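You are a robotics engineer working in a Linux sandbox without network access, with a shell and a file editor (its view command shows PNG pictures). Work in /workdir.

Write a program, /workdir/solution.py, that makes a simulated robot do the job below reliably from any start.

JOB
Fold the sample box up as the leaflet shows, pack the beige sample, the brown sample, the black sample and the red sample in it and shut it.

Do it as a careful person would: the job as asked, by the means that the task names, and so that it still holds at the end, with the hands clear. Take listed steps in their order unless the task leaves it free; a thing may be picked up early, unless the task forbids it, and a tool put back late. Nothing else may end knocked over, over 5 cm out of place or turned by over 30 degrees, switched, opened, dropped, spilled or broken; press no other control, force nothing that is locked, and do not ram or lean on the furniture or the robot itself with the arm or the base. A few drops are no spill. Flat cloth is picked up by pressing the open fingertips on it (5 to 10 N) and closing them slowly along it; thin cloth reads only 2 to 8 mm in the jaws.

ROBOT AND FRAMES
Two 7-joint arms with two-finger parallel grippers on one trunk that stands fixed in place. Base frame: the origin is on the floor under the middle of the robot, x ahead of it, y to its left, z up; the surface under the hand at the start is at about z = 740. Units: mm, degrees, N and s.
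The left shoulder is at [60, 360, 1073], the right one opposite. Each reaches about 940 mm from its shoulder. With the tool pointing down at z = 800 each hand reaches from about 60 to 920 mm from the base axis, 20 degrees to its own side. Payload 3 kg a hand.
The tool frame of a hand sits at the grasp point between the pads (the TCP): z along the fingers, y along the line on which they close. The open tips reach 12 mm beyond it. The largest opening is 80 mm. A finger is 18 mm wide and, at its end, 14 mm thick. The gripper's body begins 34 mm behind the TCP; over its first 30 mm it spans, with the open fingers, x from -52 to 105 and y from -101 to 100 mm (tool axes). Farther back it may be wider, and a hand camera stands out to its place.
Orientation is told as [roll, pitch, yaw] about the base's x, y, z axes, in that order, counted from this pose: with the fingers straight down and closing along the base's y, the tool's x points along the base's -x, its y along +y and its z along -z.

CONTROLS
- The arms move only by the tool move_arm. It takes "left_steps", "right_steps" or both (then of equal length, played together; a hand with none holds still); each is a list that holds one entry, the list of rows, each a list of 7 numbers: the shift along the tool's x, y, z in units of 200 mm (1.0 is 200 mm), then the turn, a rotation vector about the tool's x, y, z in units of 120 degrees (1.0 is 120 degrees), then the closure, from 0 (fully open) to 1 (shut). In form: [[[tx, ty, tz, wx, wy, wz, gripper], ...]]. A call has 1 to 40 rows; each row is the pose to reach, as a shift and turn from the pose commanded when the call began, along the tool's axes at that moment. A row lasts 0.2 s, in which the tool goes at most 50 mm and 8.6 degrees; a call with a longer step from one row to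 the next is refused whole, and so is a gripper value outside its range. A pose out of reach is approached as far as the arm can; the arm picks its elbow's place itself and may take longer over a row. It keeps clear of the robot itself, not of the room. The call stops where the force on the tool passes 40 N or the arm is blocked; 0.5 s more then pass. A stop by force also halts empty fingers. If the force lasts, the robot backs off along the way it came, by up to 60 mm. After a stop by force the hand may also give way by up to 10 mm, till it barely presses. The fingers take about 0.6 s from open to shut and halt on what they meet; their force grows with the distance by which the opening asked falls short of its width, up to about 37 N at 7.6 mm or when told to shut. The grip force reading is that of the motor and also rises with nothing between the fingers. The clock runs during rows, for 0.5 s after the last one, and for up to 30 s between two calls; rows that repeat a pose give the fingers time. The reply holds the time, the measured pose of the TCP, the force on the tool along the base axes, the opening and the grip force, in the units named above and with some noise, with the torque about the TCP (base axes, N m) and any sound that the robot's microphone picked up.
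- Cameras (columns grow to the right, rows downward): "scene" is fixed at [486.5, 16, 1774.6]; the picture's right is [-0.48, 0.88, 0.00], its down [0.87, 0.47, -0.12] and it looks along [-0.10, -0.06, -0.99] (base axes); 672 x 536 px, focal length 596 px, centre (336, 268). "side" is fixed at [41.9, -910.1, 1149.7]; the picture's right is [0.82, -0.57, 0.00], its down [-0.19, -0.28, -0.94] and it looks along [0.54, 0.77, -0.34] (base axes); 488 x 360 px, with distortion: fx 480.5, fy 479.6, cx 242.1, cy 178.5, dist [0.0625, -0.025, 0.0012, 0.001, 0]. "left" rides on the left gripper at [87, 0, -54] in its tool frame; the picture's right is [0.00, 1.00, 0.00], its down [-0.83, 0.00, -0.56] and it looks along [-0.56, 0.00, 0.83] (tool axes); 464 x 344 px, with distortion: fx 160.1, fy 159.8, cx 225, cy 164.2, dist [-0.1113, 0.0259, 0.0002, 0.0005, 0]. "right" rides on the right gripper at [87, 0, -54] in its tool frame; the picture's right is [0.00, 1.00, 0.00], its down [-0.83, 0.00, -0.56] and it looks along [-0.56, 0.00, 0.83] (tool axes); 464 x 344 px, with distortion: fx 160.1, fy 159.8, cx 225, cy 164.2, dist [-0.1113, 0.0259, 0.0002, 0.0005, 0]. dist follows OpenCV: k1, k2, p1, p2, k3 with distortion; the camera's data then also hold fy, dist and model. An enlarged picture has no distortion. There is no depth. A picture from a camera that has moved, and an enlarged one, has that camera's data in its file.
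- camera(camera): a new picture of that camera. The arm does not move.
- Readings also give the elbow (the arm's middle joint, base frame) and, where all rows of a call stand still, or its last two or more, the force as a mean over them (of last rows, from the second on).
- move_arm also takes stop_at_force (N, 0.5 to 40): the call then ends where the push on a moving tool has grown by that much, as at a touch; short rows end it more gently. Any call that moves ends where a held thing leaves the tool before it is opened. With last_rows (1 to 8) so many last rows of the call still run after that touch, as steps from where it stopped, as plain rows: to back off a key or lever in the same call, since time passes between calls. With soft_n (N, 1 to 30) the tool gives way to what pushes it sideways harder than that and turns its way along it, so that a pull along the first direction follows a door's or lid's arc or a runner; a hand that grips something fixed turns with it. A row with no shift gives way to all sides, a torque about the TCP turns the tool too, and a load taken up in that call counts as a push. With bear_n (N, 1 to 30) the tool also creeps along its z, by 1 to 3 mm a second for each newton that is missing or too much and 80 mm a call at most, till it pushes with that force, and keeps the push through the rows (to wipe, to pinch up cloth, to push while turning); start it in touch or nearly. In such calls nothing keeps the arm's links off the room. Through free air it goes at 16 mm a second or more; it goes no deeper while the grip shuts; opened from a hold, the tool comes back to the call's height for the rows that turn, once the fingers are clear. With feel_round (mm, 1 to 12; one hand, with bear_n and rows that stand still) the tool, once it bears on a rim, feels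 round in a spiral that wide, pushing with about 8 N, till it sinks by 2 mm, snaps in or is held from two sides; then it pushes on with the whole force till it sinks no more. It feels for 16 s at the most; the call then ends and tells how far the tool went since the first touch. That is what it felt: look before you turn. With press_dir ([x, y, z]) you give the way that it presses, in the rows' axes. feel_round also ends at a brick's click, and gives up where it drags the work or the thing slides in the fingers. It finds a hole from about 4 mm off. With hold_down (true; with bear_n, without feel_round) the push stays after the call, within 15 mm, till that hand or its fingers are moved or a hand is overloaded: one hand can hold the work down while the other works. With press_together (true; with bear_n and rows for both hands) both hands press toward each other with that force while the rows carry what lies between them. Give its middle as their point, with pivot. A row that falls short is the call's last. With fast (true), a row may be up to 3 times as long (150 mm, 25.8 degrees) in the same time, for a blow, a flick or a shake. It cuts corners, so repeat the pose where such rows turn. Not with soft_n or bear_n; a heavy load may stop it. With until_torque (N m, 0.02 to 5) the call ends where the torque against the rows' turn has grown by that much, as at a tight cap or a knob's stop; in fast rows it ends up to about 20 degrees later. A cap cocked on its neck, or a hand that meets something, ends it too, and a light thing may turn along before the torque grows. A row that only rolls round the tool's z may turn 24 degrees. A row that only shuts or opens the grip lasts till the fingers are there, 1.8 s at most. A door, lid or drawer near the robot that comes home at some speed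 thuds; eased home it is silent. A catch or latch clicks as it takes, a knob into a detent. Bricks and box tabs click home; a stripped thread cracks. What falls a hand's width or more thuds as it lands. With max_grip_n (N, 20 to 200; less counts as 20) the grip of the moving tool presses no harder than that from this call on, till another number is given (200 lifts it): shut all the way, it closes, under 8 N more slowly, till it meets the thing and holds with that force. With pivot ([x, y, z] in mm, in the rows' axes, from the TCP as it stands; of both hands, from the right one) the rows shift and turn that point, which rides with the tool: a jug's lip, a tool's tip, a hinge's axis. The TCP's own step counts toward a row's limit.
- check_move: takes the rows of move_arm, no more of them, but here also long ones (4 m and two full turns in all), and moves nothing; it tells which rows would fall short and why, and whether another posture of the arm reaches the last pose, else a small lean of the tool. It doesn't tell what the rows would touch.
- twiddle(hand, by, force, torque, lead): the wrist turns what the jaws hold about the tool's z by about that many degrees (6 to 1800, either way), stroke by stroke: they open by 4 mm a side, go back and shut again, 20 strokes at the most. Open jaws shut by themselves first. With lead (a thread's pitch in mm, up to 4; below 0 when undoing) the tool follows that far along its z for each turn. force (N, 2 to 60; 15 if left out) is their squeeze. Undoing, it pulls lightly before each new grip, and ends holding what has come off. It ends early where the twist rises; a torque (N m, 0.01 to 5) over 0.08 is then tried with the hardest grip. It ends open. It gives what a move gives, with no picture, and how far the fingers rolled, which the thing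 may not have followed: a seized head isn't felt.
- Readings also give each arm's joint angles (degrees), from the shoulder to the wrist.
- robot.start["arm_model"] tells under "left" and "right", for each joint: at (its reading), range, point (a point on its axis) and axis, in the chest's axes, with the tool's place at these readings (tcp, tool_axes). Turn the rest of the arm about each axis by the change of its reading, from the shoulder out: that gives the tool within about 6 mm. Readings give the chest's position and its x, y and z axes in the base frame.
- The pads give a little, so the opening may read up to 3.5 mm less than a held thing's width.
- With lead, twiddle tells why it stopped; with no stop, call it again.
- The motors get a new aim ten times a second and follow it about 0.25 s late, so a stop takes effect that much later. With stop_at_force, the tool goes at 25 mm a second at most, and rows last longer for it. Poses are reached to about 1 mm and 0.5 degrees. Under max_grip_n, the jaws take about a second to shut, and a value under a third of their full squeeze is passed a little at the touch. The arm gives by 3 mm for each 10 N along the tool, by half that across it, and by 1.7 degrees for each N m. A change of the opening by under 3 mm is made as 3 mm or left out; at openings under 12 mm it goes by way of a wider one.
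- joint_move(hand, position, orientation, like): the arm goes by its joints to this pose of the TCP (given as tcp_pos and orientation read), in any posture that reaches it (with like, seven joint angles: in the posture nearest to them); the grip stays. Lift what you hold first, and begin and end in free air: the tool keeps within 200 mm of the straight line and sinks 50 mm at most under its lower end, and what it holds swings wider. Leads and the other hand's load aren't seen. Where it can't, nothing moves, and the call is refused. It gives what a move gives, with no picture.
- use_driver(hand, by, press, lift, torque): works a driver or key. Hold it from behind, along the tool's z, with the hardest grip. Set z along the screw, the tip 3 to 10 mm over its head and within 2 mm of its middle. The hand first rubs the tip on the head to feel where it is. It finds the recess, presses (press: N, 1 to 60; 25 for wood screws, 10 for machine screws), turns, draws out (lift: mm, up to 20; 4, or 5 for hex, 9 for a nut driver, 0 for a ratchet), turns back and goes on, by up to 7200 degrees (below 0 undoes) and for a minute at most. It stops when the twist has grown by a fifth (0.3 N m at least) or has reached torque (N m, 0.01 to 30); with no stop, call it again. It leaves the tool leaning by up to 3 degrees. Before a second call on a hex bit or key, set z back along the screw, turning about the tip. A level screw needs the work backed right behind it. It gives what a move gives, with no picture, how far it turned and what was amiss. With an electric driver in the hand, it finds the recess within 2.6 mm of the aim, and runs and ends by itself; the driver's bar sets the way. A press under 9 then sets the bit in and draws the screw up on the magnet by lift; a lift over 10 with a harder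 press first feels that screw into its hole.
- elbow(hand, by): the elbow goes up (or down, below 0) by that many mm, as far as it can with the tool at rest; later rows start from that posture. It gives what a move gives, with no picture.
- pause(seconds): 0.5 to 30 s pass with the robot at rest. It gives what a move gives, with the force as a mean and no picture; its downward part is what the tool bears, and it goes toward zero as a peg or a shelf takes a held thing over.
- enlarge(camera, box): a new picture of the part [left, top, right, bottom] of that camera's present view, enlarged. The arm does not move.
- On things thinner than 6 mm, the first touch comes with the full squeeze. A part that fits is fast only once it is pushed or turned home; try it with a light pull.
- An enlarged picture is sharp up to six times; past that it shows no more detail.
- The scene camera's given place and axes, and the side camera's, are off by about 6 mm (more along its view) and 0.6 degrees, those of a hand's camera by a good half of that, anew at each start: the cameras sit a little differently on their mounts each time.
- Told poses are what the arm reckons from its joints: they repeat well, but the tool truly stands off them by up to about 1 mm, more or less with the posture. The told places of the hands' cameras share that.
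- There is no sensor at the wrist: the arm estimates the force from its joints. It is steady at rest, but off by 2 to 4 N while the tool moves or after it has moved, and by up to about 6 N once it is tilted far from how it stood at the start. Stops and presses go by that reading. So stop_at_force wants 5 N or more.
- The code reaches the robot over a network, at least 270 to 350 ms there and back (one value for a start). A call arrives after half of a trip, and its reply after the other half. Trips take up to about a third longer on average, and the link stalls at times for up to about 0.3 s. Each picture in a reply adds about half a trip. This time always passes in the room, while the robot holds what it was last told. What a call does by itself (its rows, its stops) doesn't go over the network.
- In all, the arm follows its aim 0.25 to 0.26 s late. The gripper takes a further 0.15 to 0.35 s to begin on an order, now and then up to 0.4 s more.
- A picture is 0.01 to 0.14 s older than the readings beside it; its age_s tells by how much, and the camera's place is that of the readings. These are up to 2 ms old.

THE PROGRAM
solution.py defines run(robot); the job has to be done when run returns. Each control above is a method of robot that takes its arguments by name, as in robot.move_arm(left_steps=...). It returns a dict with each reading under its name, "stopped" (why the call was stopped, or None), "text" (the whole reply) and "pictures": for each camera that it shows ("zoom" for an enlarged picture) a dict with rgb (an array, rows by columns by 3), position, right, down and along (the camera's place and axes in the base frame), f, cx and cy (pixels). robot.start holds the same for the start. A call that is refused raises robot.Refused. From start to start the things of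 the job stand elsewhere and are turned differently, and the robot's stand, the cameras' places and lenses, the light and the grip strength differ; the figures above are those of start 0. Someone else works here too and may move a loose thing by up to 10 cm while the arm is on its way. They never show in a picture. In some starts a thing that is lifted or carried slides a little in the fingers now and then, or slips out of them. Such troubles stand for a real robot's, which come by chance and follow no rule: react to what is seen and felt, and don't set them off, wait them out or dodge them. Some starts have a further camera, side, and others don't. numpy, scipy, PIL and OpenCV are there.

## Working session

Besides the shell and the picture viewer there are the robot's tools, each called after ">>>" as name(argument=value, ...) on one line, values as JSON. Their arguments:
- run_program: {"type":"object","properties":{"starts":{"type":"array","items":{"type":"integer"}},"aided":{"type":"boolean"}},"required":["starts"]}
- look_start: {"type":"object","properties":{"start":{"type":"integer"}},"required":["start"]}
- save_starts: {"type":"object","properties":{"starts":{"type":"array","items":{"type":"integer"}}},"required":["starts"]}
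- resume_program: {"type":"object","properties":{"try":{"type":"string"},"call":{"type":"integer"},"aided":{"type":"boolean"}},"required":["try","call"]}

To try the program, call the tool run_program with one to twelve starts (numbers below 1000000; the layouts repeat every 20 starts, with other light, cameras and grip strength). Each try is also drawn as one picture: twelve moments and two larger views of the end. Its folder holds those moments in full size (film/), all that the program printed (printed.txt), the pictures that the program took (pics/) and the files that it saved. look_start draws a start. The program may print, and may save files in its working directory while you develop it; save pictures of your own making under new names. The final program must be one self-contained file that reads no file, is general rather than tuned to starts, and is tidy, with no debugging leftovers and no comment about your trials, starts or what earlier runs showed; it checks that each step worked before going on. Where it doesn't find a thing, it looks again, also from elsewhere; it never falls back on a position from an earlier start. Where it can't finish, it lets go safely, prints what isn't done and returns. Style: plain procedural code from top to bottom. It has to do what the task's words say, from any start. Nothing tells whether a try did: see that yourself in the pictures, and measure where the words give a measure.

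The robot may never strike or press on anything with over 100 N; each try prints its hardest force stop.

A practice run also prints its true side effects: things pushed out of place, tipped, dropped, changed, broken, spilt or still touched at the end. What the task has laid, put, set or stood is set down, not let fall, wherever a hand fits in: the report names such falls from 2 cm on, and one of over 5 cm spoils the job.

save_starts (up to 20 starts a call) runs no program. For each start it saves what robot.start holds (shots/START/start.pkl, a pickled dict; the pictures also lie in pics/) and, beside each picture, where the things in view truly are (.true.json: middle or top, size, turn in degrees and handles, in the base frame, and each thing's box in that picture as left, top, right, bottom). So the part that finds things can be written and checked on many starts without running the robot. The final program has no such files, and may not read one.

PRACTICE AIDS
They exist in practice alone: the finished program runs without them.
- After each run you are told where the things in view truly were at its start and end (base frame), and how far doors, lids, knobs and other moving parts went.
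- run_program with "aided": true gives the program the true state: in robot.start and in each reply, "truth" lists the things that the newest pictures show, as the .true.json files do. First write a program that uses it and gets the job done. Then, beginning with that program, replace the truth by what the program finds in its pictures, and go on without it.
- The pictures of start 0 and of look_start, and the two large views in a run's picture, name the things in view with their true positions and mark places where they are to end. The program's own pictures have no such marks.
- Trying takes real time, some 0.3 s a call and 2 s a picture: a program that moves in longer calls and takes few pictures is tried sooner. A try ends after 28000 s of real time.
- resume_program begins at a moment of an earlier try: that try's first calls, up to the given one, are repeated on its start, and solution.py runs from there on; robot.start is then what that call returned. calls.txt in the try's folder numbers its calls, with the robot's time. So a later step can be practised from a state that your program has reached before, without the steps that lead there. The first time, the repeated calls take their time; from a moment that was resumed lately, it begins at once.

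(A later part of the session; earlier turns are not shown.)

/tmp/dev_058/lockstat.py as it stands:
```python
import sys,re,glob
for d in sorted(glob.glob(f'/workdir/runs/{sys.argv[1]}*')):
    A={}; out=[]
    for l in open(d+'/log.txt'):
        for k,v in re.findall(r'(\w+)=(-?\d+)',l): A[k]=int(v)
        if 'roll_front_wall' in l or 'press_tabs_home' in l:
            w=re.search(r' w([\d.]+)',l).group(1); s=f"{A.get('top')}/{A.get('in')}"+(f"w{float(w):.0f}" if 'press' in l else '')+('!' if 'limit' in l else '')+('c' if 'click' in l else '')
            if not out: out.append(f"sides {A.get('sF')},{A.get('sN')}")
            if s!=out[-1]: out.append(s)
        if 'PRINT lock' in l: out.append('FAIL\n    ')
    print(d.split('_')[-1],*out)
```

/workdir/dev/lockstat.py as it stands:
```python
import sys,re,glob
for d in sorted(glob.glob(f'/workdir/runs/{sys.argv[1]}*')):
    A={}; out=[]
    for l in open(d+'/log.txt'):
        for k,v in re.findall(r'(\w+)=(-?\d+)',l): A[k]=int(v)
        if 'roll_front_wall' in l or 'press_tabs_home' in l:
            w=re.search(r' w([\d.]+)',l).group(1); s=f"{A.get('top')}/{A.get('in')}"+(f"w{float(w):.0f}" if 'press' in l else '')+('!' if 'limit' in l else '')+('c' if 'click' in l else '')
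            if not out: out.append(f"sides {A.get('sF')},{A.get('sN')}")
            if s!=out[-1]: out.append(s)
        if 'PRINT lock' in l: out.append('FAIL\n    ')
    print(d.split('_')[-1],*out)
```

```bash
cd /workdir; python3 dev/lockstat.py 058; sed -n '/==== stage 1/,/==== stage 4/p' runs/058_start24/log.txt | cut -c1-170 | head -150
```

```text
start20 sides 85,87 16/8 68/18 70/110w9 78/102w9 80/101w9!c
start21 sides 88,84 21/8 71/17 70/110w9 80/101w9c
start22 sides 84,86 23/4 62/20 74/96w16 69/106w12 69/110w10 84/96w16c
start24 sides 85,86 4/24 42/50 62/118w9 59/121w9 63/115w10 63/110w16 63/117w9 59/120w9 63/115w10 61/110w16 61/119w9 59/119w9 63/114w11 67/106w15 63/116w9 60/120w9 64/114w11 60/110w16 FAIL
     38/71 58/122w9! 58/122w9 70/109w10 68/107w16 65/115w9 63/115w9 72/107w10 66/107w15 66/114w9 63/116w10 69/109w11 66/105w16 64/116w9 62/116w10 66/112w10 60/109w17 FAIL
     41/71 58/121w9 60/119w9 71/108w10 71/108w16 67/113w9 64/116w9 69/110w10 69/104w16 66/114w9 63/116w9 68/110w11 68/104w15 68/113w9 62/117w10 63/115w10 63/108w16 FAIL
     42/72 58/121w9 61/118w9 70/109w10 66/105w16 66/114w9 64/114w9 66/112w10 64/106w16 64/116w9 66/111w11 66/104w15 66/113w9 62/116w10 65/111w11 67/104w16 FAIL
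     41/72 59/120w9 72/107w10 72/107w16 68/112w9 64/116w9 68/110w10 64/110w14 64/116w9 62/116w11 69/109w11 67/103w17 67/113w9! 67/113w9 64/116w9 70/109w10 70/106w16 FAIL
    
start26 sides 85,86 21/6 66/19 70/110w9 77/103w9 80/101w9c
start27 sides 89,88 7/26 43/50 73/97w15 70/110w9 70/110w10 70/110w11 70/110w16 72/110w9 75/106w9 82/97w11c
start28 sides 85,87 20/6 71/15 71/109w9 72/109w9! 70/109w16 71/109w9 82/98w9c 82/98w9
start29 sides 84,88 8/19 51/41 71/109w9 76/104w9 79/101w9! 82/98w16c
start33 sides 88,87 12/20 56/37 85/80w20 70/104w13 70/110w9 72/108w9 80/100w9c
start35 sides 87,87 28/4 73/13 72/108w9 70/108w10 70/108w15 72/108w9 76/105w10 82/98w10c
start38 FAIL
     21/9 68/18 71/109w9 77/103w10 83/97w10c
start39 sides 84,87 20/2 67/11 72/108w9 76/104w10 80/100w10c
==== stage 1 call 90
[91] withdraw:272 156.1 R[-11.4 -395.7 131.6] F[-1 1 0] w0.0 | 
[92] withdraw:272 158.3 L[2.9 289. 131.1] F[-1 0 -2] w0.0 | 
[93] hold_down:939 joint 160.5 L[0.3 94.6 130.1] F[2 -1 -3] w0.0 q[-36 50 71 119 -47 62 63] | 
[94] hold_down:939 162.1 L[0.2 94.7 130.1] F[2 -1 -3] w80.1 | 
[95] LOC l [519.9 -22.2 1.5] err [0.3 -2.1 -0.5] hits 226 1.00
[96] hold_down:941 164.7 L[-0.1 95.5 9.4] F[0 -1 -3] w80.1 | box[-0.3 2.2 0.5] 
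[97] hold_down:943 166.4 L[0.6 94.4 4.2] F[-5 2 22] w79.5 | 
[98] press_down:257 168.0 L[0.7 94.4 4.2] F[-6 4 27] w79.5 | 
[99] press_down:257 169.6 L[0.7 94.4 4. ] F[-2 -1 28] w79.5 | 
[100] inspect:955 joint 172.6 R[0.1 -200.9 149.5] F[0 1 0] w0.0 q[-66 44 83 136 -57 54 -36] lF[-2 -2 28] | box[0.1 1.5 0.4] 
[101] LOC r [520.1 -22.1 1.3] err [0.1 -1.4 -0.6] hits 226 1.00
[102] crease:993 joint 175.4 R[154.4 -55.1 99.8] F[1 0 1] w0.0 q[-30 73 73 93 -70 69 -34] lF[-2 0 28] | 
[103] touch_table:965 177.5 R[154.5 -54.8 4.1] F[0 0 1] w0.0 lF[-3 -1 28] | 
[104] touch_table:967 179.5 R[154.2 -55.5 1.5] F[1 0 0] w0.0 lF[-3 -1 28] | | 6 (right hand): touch
[105] crease:998 183.3 R[131.2 -56. 33.2] F[7 0 2] w0.0 lF[-3 -1 29] | sF=42 box[-1.7 0.7 -0.3] 
[106] crease:1000 185.6 R[151.9 -54.2 3.9] F[-2 0 0] w0.0 lF[-2 -1 29] | sF=17 box[-1.7 0.7 -0.3] 
[107] crease:1003 187.8 R[134.1 -54.7 19.3] F[4 0 -1] w0.0 lF[-3 -1 28] | sF=38 box[-1.7 0.7 -0.3] 
[108] crease:1005 189.8 R[110.6 -54.9 36.1] F[3 -2 1] w0.0 lF[-2 -1 28] | sF=74 box[-1.7 0.7 -0.3] 
[109] crease:1006 193.3 R[69.7 -53.7 22.6] F[2 -2 17] w0.0 lF[-2 -1 28] | sF=143 efF=-16 ebF=-16 box[-1.7 0.7 -0.3] 
[110] crease:1007 pause 202.1 lF[-2 -1 28] rF[1 -1 14] | sF=147 efF=-28 ebF=-28 box[-1.7 0.7 -0.3] 
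[111] crease:1009 205.1 R[123.7 -54.4 100.4] F[0 1 -1] w0.0 lF[-2 -1 29] | sF=87 efF=-12 ebF=-12 box[-1.7 0.7 -0.3] 
[112] inspect:955 joint 207.9 R[0.3 -199.6 150.2] F[1 1 0] w0.0 q[-66 44 83 136 -57 55 -36] lF[-2 -1 29] | box[-1.6 0.7 -0.3] 
[113] LOC r [518.5 -22.8 0.6] err [0.1 -1.4 -0.5] hits 179 1.00
[114] LOC r [518.6 -22.7 0.6] err [0.2 -1.3 -0.5] hits 178 1.00
[115] crease:993 joint 211.5 R[-153.6 -55. 100.2] F[0 0 0] w0.0 q[-51 53 82 149 -75 50 0] lF[-2 -1 28] | 
[116] touch_table:965 213.6 R[-155.3 -55.3 4. ] F[0 1 1] w0.0 lF[-2 -1 28] | 
[117] touch_table:967 216.0 R[-154.9 -55.2 0.9] F[0 0 1] w0.0 lF[-2 -1 28] | | 8 (right hand): touch
[118] crease:998 219.8 R[-130.4 -56. 30.7] F[-11 -7 1] w0.0 lF[2 3 27] | sN=39 box[3.2 2. 1.5] 
[119] crease:1000 222.0 R[-151.9 -54.9 3.5] F[-1 0 1] w0.0 lF[2 3 28] | sN=15 box[3.2 2. 1.5] 
[120] crease:1003 224.2 R[-134. -54.9 19. ] F[-5 -1 -1] w0.0 lF[2 3 27] | sN=35 box[3.2 2. 1.5] 
[121] crease:1005 226.2 R[-111.3 -54.3 36.5] F[-7 -1 6] w0.0 lF[2 3 28] | sN=70 box[3.2 2. 1.5] 
[122] crease:1006 229.7 R[-67.9 -53.8 20.3] F[-6 -1 19] w0.0 lF[3 3 27] | sN=144 efN=-19 ebN=-19 box[3.2 2. 1.5] 
[123] crease:1007 pause 238.5 lF[2 3 27] rF[-2 0 14] | sN=149 efN=-38 ebN=-38 box[3.2 2. 1.5] 
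[124] crease:1009 241.7 R[-122.4 -54.8 99.6] F[0 0 0] w0.0 lF[2 3 29] | sN=88 efN=-17 ebN=-17 box[3.2 2. 1.5] 
[125] inspect:955 joint 244.2 R[-0.4 -199.6 149.6] F[-1 0 2] w0.0 q[-67 44 83 136 -57 55 -35] lF[2 2 28] | box[3.3 2. 1.6] 
[126] LOC r [521.9 -22. 1.6] err [0. -1.3 -0.5] hits 119 1.00
==== stage 2 call 126
[127] LOC r [522. -22. 1.6] err [0.2 -1.3 -0.6] hits 119 1.00
[128] fold_ear:1028 joint 246.8 R[-91.7 -121.6 100.1] F[0 0 -1] w0.0 q[-60 40 78 149 -73 37 -13] lF[2 2 29] | 
[129] fold_ear:1028 249.2 R[-91.3 -121.7 100.3] F[-1 1 -1] w79.8 lF[2 3 28] | 
[130] fold_ear:1029 250.8 R[-91.9 -123.1 13. ] F[-1 1 1] w79.8 lF[2 2 28] | 
[131] fold_ear:1030 252.2 R[-91.6 -122.5 12.7] F[-1 1 0] w45.9 lF[2 3 28] | 
[132] fold_ear:1032 256.2 R[-20.6 -88.1 22. ] F[0 0 -1] w45.9 lF[2 2 28] | sN=83 ebN=91 
[133] fold_ear:1034 259.6 R[-37.8 -55.6 22.1] F[1 -1 0] w45.6 lF[2 3 28] | sN=77 ebN=156 
[134] fold_ear:1035 262.1 R[-18.7 -85.8 99.2] F[-1 1 0] w45.9 lF[3 3 28] | ebN=84 
[135] inspect:955 joint 263.7 R[-0.7 -200. 150.3] F[0 2 0] w45.9 q[-66 44 82 135 -57 55 -36] lF[2 4 29] | 
[136] LOC r [521.9 -22.2 1.6] err [0.2 -1.5 -0.4] hits 130 1.00
[137] LOC r [522.1 -22.1 1.6] err [0.4 -1.4 -0.5] hits 130 1.00
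[138] fold_ear:1028 joint 266.6 R[91.6 -122.4 100. ] F[0 0 0] w45.9 q[-41 62 70 109 -59 64 -38] lF[2 2 29] | 
[139] fold_ear:1028 268.2 R[91.1 -122.3 99.7] F[0 1 0] w79.8 lF[3 3 28] | 
[140] fold_ear:1029 269.8 R[92. -122.3 12.9] F[-1 0 0] w79.8 lF[3 2 28] | 
[141] fold_ear:1030 271.2 R[91.6 -122.4 13.2] F[-1 0 0] w45.9 lF[3 3 28] | 
[142] fold_ear:1032 275.2 R[21.3 -88.3 22.4] F[-1 0 1] w45.9 lF[3 2 28] | sF=82 ebF=89 
[143] fold_ear:1034 278.6 R[38.7 -55.3 22.1] F[0 0 0] w45.6 lF[3 3 28] | sF=75 ebF=155 
[144] fold_ear:1035 281.0 R[19.5 -86. 100.3] F[-1 1 0] w45.9 lF[3 2 27] | ebF=84 
[145] inspect:955 joint 282.7 R[0.2 -199.4 149.9] F[1 1 0] w45.9 q[-66 44 82 135 -57 54 -37] lF[3 3 28] | 
[146] LOC r [522.2 -22.1 1.5] err [0.5 -1.3 -0.5] hits 141 1.00
[147] withdraw:272 285.2 R[-10.6 -399. 150.4] F[1 0 1] w45.9 lF[3 3 28] | 
[148] withdraw:267 286.4 L[2.6 96.1 30.2] F[1 -1 -1] w80.1 | box[-1.3 1.9 0.5] 
[149] withdraw:272 288.9 L[4.9 292.8 129.9] F[1 -1 1] w80.1 | box[-1.3 1.7 0.6] 
[150] hold_down:939 joint 291.4 R[0.2 -99.8 129.7] F[0 2 0] w45.9 q[-50 49 78 133 -75 53 -105] | box[-1.2 1.9 0.6] 
[151] hold_down:939 292.8 R[0.1 -99.8 129.6] F[0 2 0] w79.8 | box[-1.2 1.9 0.6] 
[152] LOC r [521.4 -21. 1.6] err [0.4 -0.8 -0.6] hits 166 1.00
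[153] hold_down:941 295.3 R[0.3 -100.1 9.3] F[-1 0 0] w79.8 | 
[154] hold_down:943 297.2 R[0.6 -99.6 4.4] F[-3 -4 21] w80.1 | 
[155] press_down:257 298.8 R[0.6 -99.6 4.3] F[-4 -5 26] w80.1 | 
[156] press_down:257 300.4 R[0.6 -99.6 4.3] F[-1 -1 27] w80.1 | 
[157] inspect:955 joint 303.0 L[-0.3 115. 130.4] F[0 -1 -2] w80.1 q[-41 45 73 127 -57 54 -21] rF[-1 0 28] | 
[158] LOC l [521.3 -21.7 1.5] err [0.3 -1.5 -0.6] hits 56 1.00
[159] fold_ear:1028 joint 305.1 L[92. 122.7 100. ] F[2 0 -1] w80.1 q[-37 65 71 107 -61 65 -31] rF[-1 -1 28] | 
[160] fold_ear:1029 306.7 L[91.2 121.8 13.7] F[1 0 -1] w80.1 rF[-1 -1 27] | 
[161] fold_ear:1030 308.1 L[90.6 121.8 12.9] F[2 -1 -2] w45.9 rF[-1 -1 28] | 
[162] fold_ear:1032 312.1 L[20.5 88.8 21. ] F[3 1 -1] w45.9 rF[-1 -1 28] | sF=81 efF=94 
[163] fold_ear:1034 315.5 L[37.8 55.8 21.6] F[1 0 -1] w45.9 rF[0 -1 27] | sF=75 efF=157 
[164] fold_ear:1035 318.1 L[19.3 86.5 99.5] F[1 0 -1] w45.9 rF[-1 -1 28] | efF=85 
[165] inspect:955 joint 319.5 L[-0.3 115.3 130.4] F[3 0 -1] w45.9 q[-44 51 76 127 -62 58 -18] rF[-1 -1 27] | 
[166] LOC l [521.1 -21.7 1.5] err [0.1 -1.5 -0.7] hits 67 1.00
[167] LOC l [521.3 -21.7 1.5] err [0.3 -1.4 -0.6] hits 67 1.00
[168] fold_ear:1028 joint 322.8 L[-91.3 122.1 100.3] F[0 -1 -2] w45.9 q[-53 54 80 145 -82 51 -1] rF[0 -1 27] | 
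[169] fold_ear:1028 324.2 L[-91.2 121.6 99.5] F[1 0 -2] w80.1 rF[0 -1 28] | 
[170] fold_ear:1029 325.8 L[-92. 122. 12.4] F[0 -1 0] w80.1 rF[0 0 27] | 
[171] fold_ear:1030 327.3 L[-92.3 122.2 12.6] F[1 -1 -2] w45.9 rF[0 0 28] | 
[172] fold_ear:1032 331.3 L[-20. 88.6 21.8] F[1 1 -3] w45.9 rF[-1 0 28] | sN=81 efN=92 
[173] fold_ear:1034 334.7 L[-37.4 56.1 22.2] F[3 -1 0] w45.9 rF[0 0 28] | sN=76 efN=154 
[174] fold_ear:1035 337.2 L[-18.9 86.6 100.4] F[0 0 -2] w45.9 rF[0 -1 28] | efN=84 
[175] inspect:955 joint 338.8 L[0.2 114.8 130.1] F[0 -1 -2] w45.9 q[-41 45 73 127 -57 54 -21] rF[0 0 27] | 
[176] LOC l [521.8 -21.6 1.6] err [0.9 -1.4 -0.5] hits 79 1.00
==== stage 3 call 176
[177] LOC l [521.8 -21.6 1.6] err [1. -1.3 -0.5] hits 79 1.00
[178] straighten_sides:1044 341.6 L[-93.8 51.6 32.2] F[1 -1 -2] w36.0 rF[0 0 27] | 
[179] straighten_sides:1045 343.9 L[-70. 51.7 32.7] F[-1 0 -2] w36.0 rF[-1 0 28] | sN=92 
[180] straighten_sides:1046 345.6 L[-83.8 52.2 89.4] F[1 -1 -3] w36.0 rF[-1 0 28] | sN=88 
[181] straighten_sides:1044 347.7 L[94.4 52.2 33.4] F[-1 -2 -1] w36.0 rF[0 0 28] | 
[182] straighten_sides:1045 349.8 L[70.2 52.1 33.5] F[3 0 -1] w36.0 rF[0 0 28] | sF=89 
[183] straighten_sides:1046 351.7 L[83.8 51.9 90. ] F[0 -1 0] w36.0 rF[0 0 28] | sF=87 
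[184] lock_front_wall:1128 joint 354.7 L[45.4 170.3 130.1] F[2 0 -1] w36.0 q[-44 47 70 120 -50 59 56] rF[0 0 27] | 
[185] lock_front_wall:1128 356.1 L[45. 170.1 130.3] F[3 0 -1] w0.0 rF[0 0 28] | 
OUT inner wall true 0.3
[187] touch_table:965 358.8 L[45. 204.8 4.4] F[4 -1 -2] w0.0 rF[0 0 27] | 
[188] touch_table:967 361.5 L[44.7 204.7 1.1] F[2 -1 -1] w0.0 rF[0 0 28] | | 10 (left hand): touch
[189] raise_front_wall:1071 366.2 L[46.2 166.4 52.6] F[3 4 0] w0.0 rF[-1 -3 28] | fw=4 top=16 in=47 
[190] raise_front_wall:1074 369.0 L[45.8 154.3 21. ] F[0 -2 -2] w79.8 rF[-1 -2 28] | fw=0 top=2 in=21 
[191] raise_front_wall:1075 376.8 L[58.7 44.1 86.8] F[1 2 0] w79.8 rF[1 -3 28] | sF=85 sN=86 efF=88 fw=76 top=11 in=37 box[2.4 -0.5 -0.9] 
[192] raise_front_wall:1077 379.8 L[59.2 120.5 144.7] F[2 0 -2] w79.8 rF[1 -3 28] | efF=85 top=4 in=22 box[2.5 -0.2 -1. ] 
[193] raise_front_wall:1078 381.7 L[46.5 170.4 129.7] F[2 -1 -1] w79.8 rF[1 -3 29] | box[2. -0.2 -0.8] 
[195] roll_front_wall:1090 385.7 L[58.5 162.6 57.5] F[2 1 -2] w69.6 rF[1 -3 29] | fw=54 in=24 box[2.1 -0.2 -0.8] 
[196] roll_front_wall:1091 389.3 L[57.9 80.4 39.7] F[3 2 3] w69.6 rF[1 -2 28] | efF=95 efN=96 fw=91 top=42 in=50 box[2.1 -0.1 -0.9] 
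[197] <genexpr>:210 390.9 L[57.7 68.1 44.6] F[2 1 0] w44.4 rF[1 -3 29] | efF=90 efN=90 fw=88 top=44 box[2.1 -0.1 -0.9] 
[198] <genexpr>:210 392.4 L[57.5 64. 37.4] F[4 -2 1] w44.4 rF[0 -2 29] | efF=94 efN=94 top=56 in=56 box[2.1 -0.1 -0.9] 
[199] <genexpr>:210 394.0 L[57.9 63.7 26. ] F[2 -2 1] w44.4 rF[0 -2 29] | fw=91 in=74 box[2.1 -0.1 -0.9] 
[200] <genexpr>:210 395.8 L[51.9 67. 16.8] F[2 -1 2] w33.9 rF[0 -2 28] | efF=89 efN=89 fw=88 top=59 in=88 box[2.1 -0.1 -0.9] 
[201] <genexpr>:210 397.4 L[51.4 68.5 11.3] F[2 -3 2] w30.0 rF[0 -2 29] | sF=87 in=95 box[2.1 0. -0.8] 
[202] press_tabs_home:1106 400.4 L[51.8 77.5 9.8] F[1 1 0] w8.7 rF[0 -3 28] | fw=90 top=62 in=118 box[2.1 -0.1 -0.9] 
[203] press_tabs_home:1108 402.1 L[51.8 77.5 9.8] F[2 2 1] w8.7 rF[0 -2 28] | box[2.1 -0.1 -0.9] 
[204] press_tabs_home:1115 403.4 L[51.8 78.3 9.8] F[-1 4 9] w8.7 rF[1 -3 28] | box[2.1 0.7 -0.9] 
[205] press_tabs_home:1116 405.7 L[51.7 78.5 9.8] F[-1 -3 -1] w9.0 rF[0 -2 28] | top=59 in=121 box[1.8 0.8 -0.6] 
[206] press_tabs_home:1117 408.3 L[53. 78.1 7.5] F[-5 7 20] w9.9 rF[1 -2 28] | top=63 in=115 box[2. 0.9 -0.8] 
[207] press_tabs_home:1119 410.1 L[52.9 77. 7.3] F[-1 2 4] w16.2 rF[1 -2 28] | in=110 box[2. 0.9 -0.8] 
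[208] press_tabs_home:1106 412.9 L[52.8 78.3 8.4] F[2 7 -1] w8.7 rF[0 -3 29] | in=117 box[2. 0.9 -0.8] 
[209] press_tabs_home:1108 414.6 L[52.8 78.3 8.4] F[2 7 -1] w8.7 rF[0 -3 29] | box[2. 0.9 -0.8] 
[210] press_tabs_home:1115 416.0 L[52.8 78.4 7.6] F[1 11 4] w8.7 rF[1 -2 28] | box[2. 0.9 -0.8] 
[211] press_tabs_home:1116 418.2 L[52.9 78.5 8.1] F[2 2 0] w9.0 rF[0 -2 29] | top=59 in=120 box[1.8 0.8 -0.6] 
[212] press_tabs_home:1117 420.9 L[52.8 78. 7.3] F[-3 9 20] w10.2 rF[1 -2 28] | top=63 in=115 box[2. 0.9 -0.8] 
[213] press_tabs_home:1119 423.4 L[51.8 75.3 8. ] F[3 0 2] w16.2 rF[0 -2 29] | top=61 in=110 box[1.8 0.8 -0.6] 
[214] press_tabs_home:1106 426.2 L[51.6 77.8 9.2] F[3 11 -3] w8.7 rF[0 -4 29] | in=119 box[2.1 0.1 -0.8] 
[215] press_tabs_home:1108 427.9 L[51.6 77.8 9.2] F[2 11 -3] w8.7 rF[0 -4 29] | box[2.1 0.1 -0.8] 
[216] press_tabs_home:1115 429.2 L[51.8 78.3 8.1] F[-3 13 3] w8.7 rF[0 -4 29] | box[2.3 0.6 -0.8] 
[217] press_tabs_home:1116 431.5 L[51.8 78.5 8.3] F[1 -2 -1] w9.0 rF[0 -3 29] | top=59 box[2. 0.6 -0.8] 
[218] press_tabs_home:1117 434.3 L[52.8 77.1 7.6] F[-4 15 22] w10.8 rF[1 -3 28] | top=63 in=114 box[2.3 0.6 -0.8] 
[219] press_tabs_home:1119 436.3 L[53. 75.4 7.2] F[3 5 0] w14.7 rF[0 -4 29] | top=67 in=106 box[2.3 0.6 -0.8] 
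[220] press_tabs_home:1106 439.1 L[53.1 77.6 9.8] F[1 10 -4] w8.7 rF[-1 -5 30] | top=63 in=116 box[2.3 0.2 -0.9] 
[221] press_tabs_home:1108 440.7 L[53.1 77.6 9.8] F[1 10 -4] w8.7 rF[-1 -5 30] | box[2.3 0.2 -0.9] 
[222] press_tabs_home:1115 442.1 L[52.8 78.3 7.9] F[2 15 1] w8.7 rF[0 -5 29] | box[2.3 1. -0.9] 
[223] press_tabs_home:1116 444.0 L[51.7 77.9 8.4] F[2 12 2] w9.0 rF[0 -6 27] | top=60 in=120 box[2.8 0.2 -1.2] 
[224] press_tabs_home:1117 446.6 L[52.5 76.6 7.4] F[-2 16 20] w10.8 rF[1 -6 26] | top=64 in=114 box[2.8 0.2 -1.2] 
[225] press_tabs_home:1119 449.1 L[51.8 73.4 8.3] F[2 5 1] w16.5 rF[0 -7 28] | top=60 in=110 box[2.7 0.1 -1.3] 
[226] lock_front_wall:1137 451.1 L[50.3 70.5 12. ] F[-1 -3 -3] w40.5 rF[0 -5 27] | fw=87 top=50 in=99 box[2.5 0.4 -1. ] 
PRINT lock the front wall: the tabs were not heard to click
[227] withdraw:267 452.4 L[54.4 72.4 52.6] F[3 0 -3] w40.5 rF[0 -3 28] | fw=76 top=38 in=71 box[2. 1.1 -0.8] 
[228] withdraw:272 455.6 L[7. 293. 129.7] F[1 0 -2] w40.5 rF[0 -4 29] | sN=88 efF=85 efN=86 box[1.8 1.1 -0.6] 
[229] withdraw:267 457.0 R[-8. -98.4 32.4] F[-1 1 0] w79.8 | 
[230] withdraw:272 460.6 R[-9.3 -395.2 131.1] F[-1 1 0] w79.8 | fw=52 
[231] hold_down:939 joint 463.7 R[0.5 -100. 129.8] F[0 1 0] w79.8 q[-49 44 76 134 -71 48 -107] | 
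[232] LOC r [522.7 -23.9 0.3] err [0.3 -1.2 -0.5] hits 122 1.00
[233] hold_down:941 466.2 R[-0.4 -100.1 9.5] F[-1 2 0] w79.8 | 
[234] hold_down:943 468.0 R[-0.6 -99.8 4.4] F[-3 -3 21] w79.8 | 
[235] press_down:257 469.6 R[-0.6 -99.8 4.3] F[-4 -5 27] w79.8 | 
[236] press_down:257 471.3 R[-0.6 -99.8 4.3] F[-2 0 28] w79.8 | 
[237] lock_front_wall:1128 joint 473.0 L[45.2 169. 129.6] F[2 1 -3] w40.5 q[-43 48 70 119 -50 60 55] rF[0 1 29] | 
```

```bash
cd /workdir; for s in 20 26 27 29 33 35; do echo "--- $s"; grep -E "raise_front_wall|roll_front|genexpr|press_tabs|lock_front" runs/058_start$s/log.txt | cut -c1-175 | sed -E 's/ rF\[[^]]*\]//' | tail -n +4 | head -24; done
```

```text
--- 20
[179] raise_front_wall:1074 352.4 L[45.5 154.3 20.8] F[0 0 -3] w79.7 | fw=-0 top=14 in=5 
[180] raise_front_wall:1075 360.4 L[59.9 44.8 85.8] F[-1 3 0] w80.0 | sF=85 sN=87 efF=88 fw=78 top=26 in=12 
[181] raise_front_wall:1077 363.4 L[59.2 119.2 145.9] F[0 1 -2] w79.7 | efF=85 top=16 in=8 
[182] raise_front_wall:1078 365.2 L[46.1 170.3 129.9] F[1 -1 -2] w79.7 | 
[184] roll_front_wall:1090 368.5 L[58. 162.5 57.5] F[-1 2 -3] w69.8 | fw=54 
[185] roll_front_wall:1091 372.1 L[58. 80.3 39.9] F[0 3 2] w69.8 | efF=98 efN=98 fw=91 top=68 in=18 
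[186] <genexpr>:210 373.7 L[58.1 67.9 45. ] F[-1 1 0] w44.0 | sF=87 efF=95 efN=95 top=73 in=14 
[187] <genexpr>:210 375.1 L[57.4 64.2 36.4] F[0 1 2] w44.0 | sF=89 top=90 in=18 
[188] <genexpr>:210 376.7 L[57.6 63.2 26.6] F[2 -2 4] w44.0 | efF=93 efN=93 top=98 in=29 
[189] <genexpr>:210 378.5 L[51.6 65.6 17.2] F[4 -4 4] w34.1 | in=45 
[190] <genexpr>:210 380.1 L[51.2 67.9 11.2] F[1 -3 3] w30.4 | efF=90 efN=90 in=55 
[191] press_tabs_home:1106 383.1 L[51.3 76.4 13. ] F[0 3 11] w9.0 | top=70 in=110 
[192] press_tabs_home:1108 384.7 L[51.3 76.4 13. ] F[0 3 10] w9.0 | 
[193] press_tabs_home:1115 386.1 L[51.4 78.3 13. ] F[-3 5 20] w9.0 | 
[194] press_tabs_home:1116 389.6 L[51.5 78.5 12.9] F[4 -1 0] w9.0 | top=78 in=102 
[195] press_tabs_home:1117 391.6 L[52.7 77.7 12.8] F[4 -1 2] w9.0 | top=80 in=101 box[1.7 -0.2 -0.2] | 7 (left hand): passed its limit at 41 N heard: click, click
[197] lock_front_wall:1137 395.3 L[51.9 78. 17.1] F[3 -2 0] w33.2 | 
[198] lock_front_wall:1138 396.5 L[52.7 77.9 75.1] F[1 -1 -1] w33.2 | 
--- 26
[207] raise_front_wall:1074 391.1 L[45.6 153.1 20.4] F[0 -3 0] w80.0 | fw=0 top=17 in=4 
[208] raise_front_wall:1075 399.0 L[58.1 43. 85.2] F[0 0 2] w80.0 | sF=85 sN=86 efF=87 fw=75 top=33 in=12 box[2.8 -1.2 -1.3] 
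[209] raise_front_wall:1077 402.0 L[58.5 118.2 144.5] F[-1 -2 -1] w80.0 | efF=83 top=19 in=6 box[2.8 -1. -1.2] 
[210] raise_front_wall:1078 403.8 L[45.4 168.5 129.3] F[-1 -2 0] w80.0 | box[2.8 -1. -1.2] 
[212] roll_front_wall:1090 407.9 L[58. 162.6 58. ] F[1 -1 -2] w69.0 | fw=51 top=21 box[2.8 -1. -1.2] 
[213] roll_front_wall:1091 411.5 L[58.3 80.9 40.7] F[0 1 5] w69.0 | efF=99 efN=101 fw=91 top=66 in=19 box[2.8 -1. -1.2] 
[214] <genexpr>:210 413.1 L[58.1 68.3 45.1] F[2 -2 1] w43.8 | sF=87 efF=94 efN=94 fw=89 top=74 in=14 box[2.8 -1. -1.2] 
[215] <genexpr>:210 414.5 L[57.6 63.7 37.6] F[0 -1 4] w43.8 | sF=89 top=89 in=18 box[2.8 -1. -1.2] 
[216] <genexpr>:210 416.1 L[57.5 62.7 27.1] F[1 -3 3] w44.2 | efF=92 efN=92 top=98 in=29 box[2.8 -1. -1.2] 
[217] <genexpr>:210 417.9 L[51.5 65.4 17.1] F[3 -6 2] w34.2 | efF=90 efN=91 in=46 box[2.8 -0.8 -1.3] 
[218] <genexpr>:210 419.6 L[51.2 67.7 11.2] F[1 -5 2] w30.2 | in=56 box[2.5 -0.8 -1.1] 
[219] press_tabs_home:1106 422.6 L[50.8 76.1 13.4] F[-4 1 8] w9.0 | top=70 in=110 box[2.3 -0.9 -1. ] 
[220] press_tabs_home:1108 424.2 L[50.8 76.1 13.4] F[-4 1 8] w9.0 | box[2.3 -0.9 -1. ] 
[221] press_tabs_home:1115 425.6 L[50.8 78.1 13.3] F[-11 5 19] w9.0 | box[2.3 1.4 -1. ] 
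[222] press_tabs_home:1116 428.2 L[50.8 78.3 13.5] F[1 -1 -1] w9.1 | top=77 in=103 box[2.3 1.4 -1. ] 
[223] press_tabs_home:1117 430.6 L[50.9 78. 13. ] F[-12 8 35] w9.1 | top=80 in=101 box[2.3 1.4 -1. ] heard: click, click
[224] lock_front_wall:1137 432.6 L[52.3 77.6 5.4] F[-1 -1 5] w33.3 | top=89 in=90 box[2.3 1.4 -1. ] 
[225] lock_front_wall:1138 434.0 L[51.8 78.2 72. ] F[0 -3 -2] w33.3 | box[2.3 1.4 -1. ] 
--- 27
[182] raise_front_wall:1074 365.1 L[45.7 154.4 21. ] F[-2 1 1] w79.7 | fw=0 top=2 in=19 
[183] raise_front_wall:1075 372.9 L[58.7 43.6 85.8] F[-3 3 3] w79.7 | sF=89 sN=88 efF=88 fw=72 top=16 in=44 
[184] raise_front_wall:1077 376.0 L[58.9 118.3 145.1] F[-1 1 0] w79.7 | efF=85 top=6 in=23 
[185] raise_front_wall:1078 377.9 L[45.7 170. 130.3] F[-1 1 0] w79.7 | 
[187] roll_front_wall:1090 381.3 L[57.6 161.8 56.8] F[-1 2 -2] w69.4 | fw=53 top=7 in=26 
[188] roll_front_wall:1091 385.0 L[58.6 79.2 39.1] F[-1 2 4] w69.8 | efF=90 efN=91 fw=91 top=43 in=50 
[189] <genexpr>:210 386.6 L[57.9 66.8 44.7] F[1 2 2] w44.2 | efN=89 fw=87 top=45 
[190] <genexpr>:210 388.1 L[57.4 62.9 36.2] F[-2 3 5] w44.2 | efN=92 fw=90 top=57 in=56 
[191] <genexpr>:210 389.8 L[57.7 62.3 25.3] F[-2 1 4] w44.2 | top=75 
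[192] <genexpr>:210 391.7 L[52. 66.4 16.7] F[2 3 3] w33.6 | efN=90 top=90 
[193] <genexpr>:210 393.3 L[51.3 67.4 10.4] F[0 1 3] w30.7 | top=97 
[194] press_tabs_home:1106 396.4 L[51.5 74.8 11. ] F[-2 0 5] w15.4 | top=73 in=97 
[195] press_tabs_home:1108 398.1 L[51.8 78. 10.9] F[-4 7 8] w9.0 | top=70 in=110 
[196] press_tabs_home:1115 399.6 L[51.9 78.4 10.8] F[-6 1 14] w9.0 | 
[197] press_tabs_home:1116 402.4 L[51. 78. 10.9] F[-2 -1 1] w10.2 | 
[198] press_tabs_home:1117 404.8 L[52.4 78.2 6.8] F[-4 3 23] w10.6 | 
[199] press_tabs_home:1119 406.7 L[52.3 78.4 7. ] F[-2 1 11] w15.7 | 
[200] press_tabs_home:1106 409.6 L[52.3 78.7 7. ] F[-2 6 0] w9.0 | top=72 
[201] press_tabs_home:1108 411.3 L[52.3 78.7 7. ] F[-1 6 0] w9.0 | 
[202] press_tabs_home:1115 412.8 L[52.4 78.1 7.3] F[-3 6 10] w9.0 | 
[203] press_tabs_home:1116 415.6 L[52.7 78.2 7.1] F[-1 -1 0] w9.3 | top=75 in=106 
[204] press_tabs_home:1117 418.1 L[53.2 77.5 6. ] F[-3 7 21] w10.6 | top=82 in=97 heard: click, click
[205] lock_front_wall:1137 420.2 L[53.3 76.7 5.5] F[0 3 8] w34.6 | top=85 in=94 
[206] lock_front_wall:1138 421.5 L[52. 77.5 76.1] F[-1 2 -1] w34.6 | 
--- 29
[186] raise_front_wall:1074 363.7 L[45.7 153.6 20.8] F[0 -1 1] w80.0 | fw=0 top=5 in=17 
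[187] raise_front_wall:1075 371.6 L[59.9 43.1 86. ] F[-1 2 4] w80.0 | sF=84 sN=88 efF=87 fw=76 top=16 in=30 box[4.1 -0.9 -2.1] 
[188] raise_front_wall:1077 374.9 L[60.4 118.8 144.3] F[-1 -2 -1] w80.0 | efF=83 top=8 in=19 box[3.9 -1. -2. ] 
[189] raise_front_wall:1078 376.7 L[47.4 169.2 129.4] F[-1 -1 2] w80.0 | box[3.7 -0.8 -1.8] 
[191] roll_front_wall:1090 380.1 L[57.3 162.2 57.8] F[-1 1 0] w68.9 | fw=52 box[3.7 -0.8 -1.8] 
[192] roll_front_wall:1091 383.7 L[57.4 79.7 40.3] F[-1 2 4] w69.0 | efF=96 efN=99 fw=91 top=51 in=41 box[3.5 -0.8 -1.7] 
[193] <genexpr>:210 385.4 L[57.4 67.4 45.4] F[-1 1 2] w43.9 | efN=91 top=54 in=37 box[3.5 -0.8 -1.7] 
[194] <genexpr>:210 386.9 L[57. 63.7 37.3] F[-1 0 4] w43.9 | sF=87 top=71 in=41 box[3.5 -0.8 -1.7] 
[195] <genexpr>:210 388.6 L[57. 63.4 25.9] F[0 -3 4] w43.9 | sF=90 efF=90 efN=90 top=92 in=39 box[3.5 -0.8 -1.7] 
[196] <genexpr>:210 390.4 L[51.6 66.7 17.3] F[2 -4 3] w34.8 | fw=88 top=97 in=49 box[3.6 -0.6 -1.8] 
[197] <genexpr>:210 392.0 L[50.8 68.6 11.2] F[-1 -4 4] w29.9 | in=58 box[3.4 -0.6 -1.9] 
[198] press_tabs_home:1106 395.1 L[50.8 77. 12.6] F[-4 1 10] w9.1 | fw=90 top=71 in=109 box[2.9 0.2 -1.6] 
[199] press_tabs_home:1108 396.8 L[50.8 77. 12.6] F[-4 1 10] w9.1 | box[2.9 0.2 -1.6] 
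[200] press_tabs_home:1115 398.2 L[50.9 78.2 12.6] F[-8 5 21] w9.1 | box[2.9 1.5 -1.6] 
[201] press_tabs_home:1116 400.9 L[50.7 78.5 12.7] F[2 -1 0] w9.1 | top=76 in=104 box[2.9 1.8 -1.5] 
[202] press_tabs_home:1117 402.9 L[51.3 77.7 12.2] F[-1 1 5] w9.1 | top=79 in=101 box[3.8 0.5 -1. ] | 6 (left hand): passed its limit at 42 N 
[204] press_tabs_home:1119 406.4 L[52.4 77.8 6.3] F[-3 0 7] w16.1 | top=82 in=98 box[3.8 0.7 -1. ] heard: click, click
[205] lock_front_wall:1137 408.4 L[52. 78.7 9.7] F[-1 -2 0] w40.0 | box[3.8 0.7 -1. ] 
[206] lock_front_wall:1138 409.6 L[52.3 79.1 74.4] F[0 -1 0] w40.0 | box[3.8 0.7 -1. ] 
--- 33
[196] raise_front_wall:1074 390.6 L[45.1 153.9 20.5] F[0 -3 0] w80.0 | fw=0 top=6 in=15 
[197] raise_front_wall:1075 398.4 L[58.1 42.9 85.7] F[0 3 5] w80.0 | sN=87 efF=88 fw=72 top=24 in=36 
[198] raise_front_wall:1077 401.6 L[58. 118.3 144.4] F[0 -2 1] w80.0 | efF=86 top=10 in=18 
[199] raise_front_wall:1078 403.4 L[45.5 169.4 130.1] F[1 -3 3] w80.0 | 
[201] roll_front_wall:1090 406.8 L[58.3 162.8 56.8] F[0 -1 1] w69.0 | fw=51 top=12 in=20 
[202] roll_front_wall:1091 410.4 L[58.7 80.2 38.9] F[0 2 5] w69.0 | efF=91 efN=93 fw=91 top=56 in=37 
[203] <genexpr>:210 412.1 L[58.4 67.6 45. ] F[2 -1 4] w44.4 | top=58 in=34 
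[204] <genexpr>:210 413.5 L[57.8 63.6 36.3] F[1 0 5] w44.4 | top=75 in=36 
[205] <genexpr>:210 415.1 L[57.5 63.3 25.5] F[1 -2 4] w44.4 | top=93 
[206] <genexpr>:210 417.4 L[52.4 66.2 16.5] F[3 -3 4] w34.7 | sF=90 efN=90 fw=88 top=97 in=47 
[207] <genexpr>:210 419.1 L[52.3 68.6 11.5] F[3 -2 5] w29.0 | in=56 
[208] press_tabs_home:1106 422.1 L[51.5 73.3 11.6] F[0 -6 7] w20.0 | top=85 in=80 
[209] press_tabs_home:1108 423.7 L[51.4 73.4 11.7] F[0 -5 7] w19.6 | 
[210] press_tabs_home:1110 427.1 L[51.5 76.3 11.8] F[2 -8 6] w13.3 | top=70 in=104 
[211] press_tabs_home:1111 429.6 L[51.5 78.7 11. ] F[0 -1 9] w9.2 | fw=90 in=110 
[212] press_tabs_home:1115 431.1 L[51.7 78.3 10.9] F[-3 -5 15] w9.2 | 
[213] press_tabs_home:1116 433.3 L[51.6 78.3 10.8] F[2 -2 1] w9.2 | top=72 in=108 
[214] press_tabs_home:1117 436.0 L[52. 78.2 7.6] F[-1 -2 24] w9.2 | top=80 in=100 heard: click, click
[215] lock_front_wall:1137 438.0 L[52.3 79.4 6. ] F[0 -3 10] w33.4 | top=83 in=96 
[216] lock_front_wall:1138 439.4 L[52.5 80.3 72.7] F[-2 -2 3] w33.4 | 
--- 35
[209] raise_front_wall:1074 404.5 L[44.8 153.8 20.9] F[-2 -1 0] w79.9 | fw=-0 top=17 in=1 box[0.9 -1.6 -0.1] 
[210] raise_front_wall:1075 412.4 L[58.6 43.6 86.7] F[-2 -1 3] w79.9 | sN=87 efF=87 fw=69 top=45 in=12 box[0.9 -1.6 -0.1] 
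[211] raise_front_wall:1077 415.6 L[58.1 119.6 145.2] F[-1 -2 0] w79.9 | efF=84 top=23 in=4 
[212] raise_front_wall:1078 417.5 L[45.3 170.3 130.2] F[0 -3 -1] w79.9 | 
[214] roll_front_wall:1090 420.9 L[58.1 162.5 57.3] F[-2 -1 -1] w69.9 | fw=50 top=28 
[215] roll_front_wall:1091 424.5 L[58.6 80.5 39.8] F[1 3 3] w69.7 | efF=97 efN=95 fw=91 top=73 in=13 box[0.9 -1.5 -0.1] 
[216] <genexpr>:210 426.2 L[58.1 68.1 44.3] F[1 0 3] w44.0 | top=77 in=10 box[0.9 -1.5 -0.1] 
[217] <genexpr>:210 427.6 L[58.2 64.4 36.7] F[0 -1 4] w44.0 | sF=90 efF=94 top=93 in=14 box[0.9 -1.5 -0.1] 
[218] <genexpr>:210 429.3 L[58.3 62.3 27. ] F[-2 -1 5] w44.0 | efN=93 top=98 in=28 box[0.9 -1.5 -0.1] 
[219] <genexpr>:210 431.2 L[51.6 65. 17.6] F[1 -3 4] w34.8 | efF=91 in=44 box[0.9 -1.5 -0.1] 
[220] <genexpr>:210 433.4 L[51.6 67.3 10.4] F[-2 -4 4] w29.4 | efN=90 in=55 box[0.9 -1.5 -0.1] 
[221] press_tabs_home:1106 436.5 L[51.6 76.9 12.5] F[-5 2 8] w8.9 | efF=90 top=72 in=108 box[0.9 -1.5 -0.1] 
[222] press_tabs_home:1108 438.3 L[51.6 76.8 12.5] F[-4 2 8] w8.9 | box[0.9 -1.5 -0.1] 
[223] press_tabs_home:1115 439.8 L[51.6 78.4 12.5] F[-9 3 16] w8.9 | 
[224] press_tabs_home:1116 442.5 L[51.7 78. 12.1] F[-2 -2 0] w10.3 | top=70 
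[225] press_tabs_home:1117 445.1 L[53.9 77.9 7.2] F[-5 3 20] w10.5 | 
[226] press_tabs_home:1119 447.0 L[54.1 77.7 7.2] F[-2 2 11] w15.4 | 
[227] press_tabs_home:1106 449.9 L[53.6 78.4 7.3] F[0 3 2] w8.9 | top=72 
[228] press_tabs_home:1108 451.6 L[53.6 78.4 7.3] F[0 3 2] w8.9 | 
[229] press_tabs_home:1115 453.1 L[53.6 78.3 7.2] F[0 4 7] w8.9 | 
[230] press_tabs_home:1116 455.4 L[54. 78.4 7.2] F[-1 -1 1] w9.5 | top=76 in=105 
[231] press_tabs_home:1117 458.1 L[53.7 78. 5.9] F[-1 5 22] w10.0 | top=82 in=98 heard: click, click
[232] lock_front_wall:1137 460.2 L[53.1 77. 5.8] F[3 1 8] w34.0 | top=85 in=94 
[233] lock_front_wall:1138 461.5 L[50.8 77. 74.1] F[-1 -1 0] w34.0 | 
```

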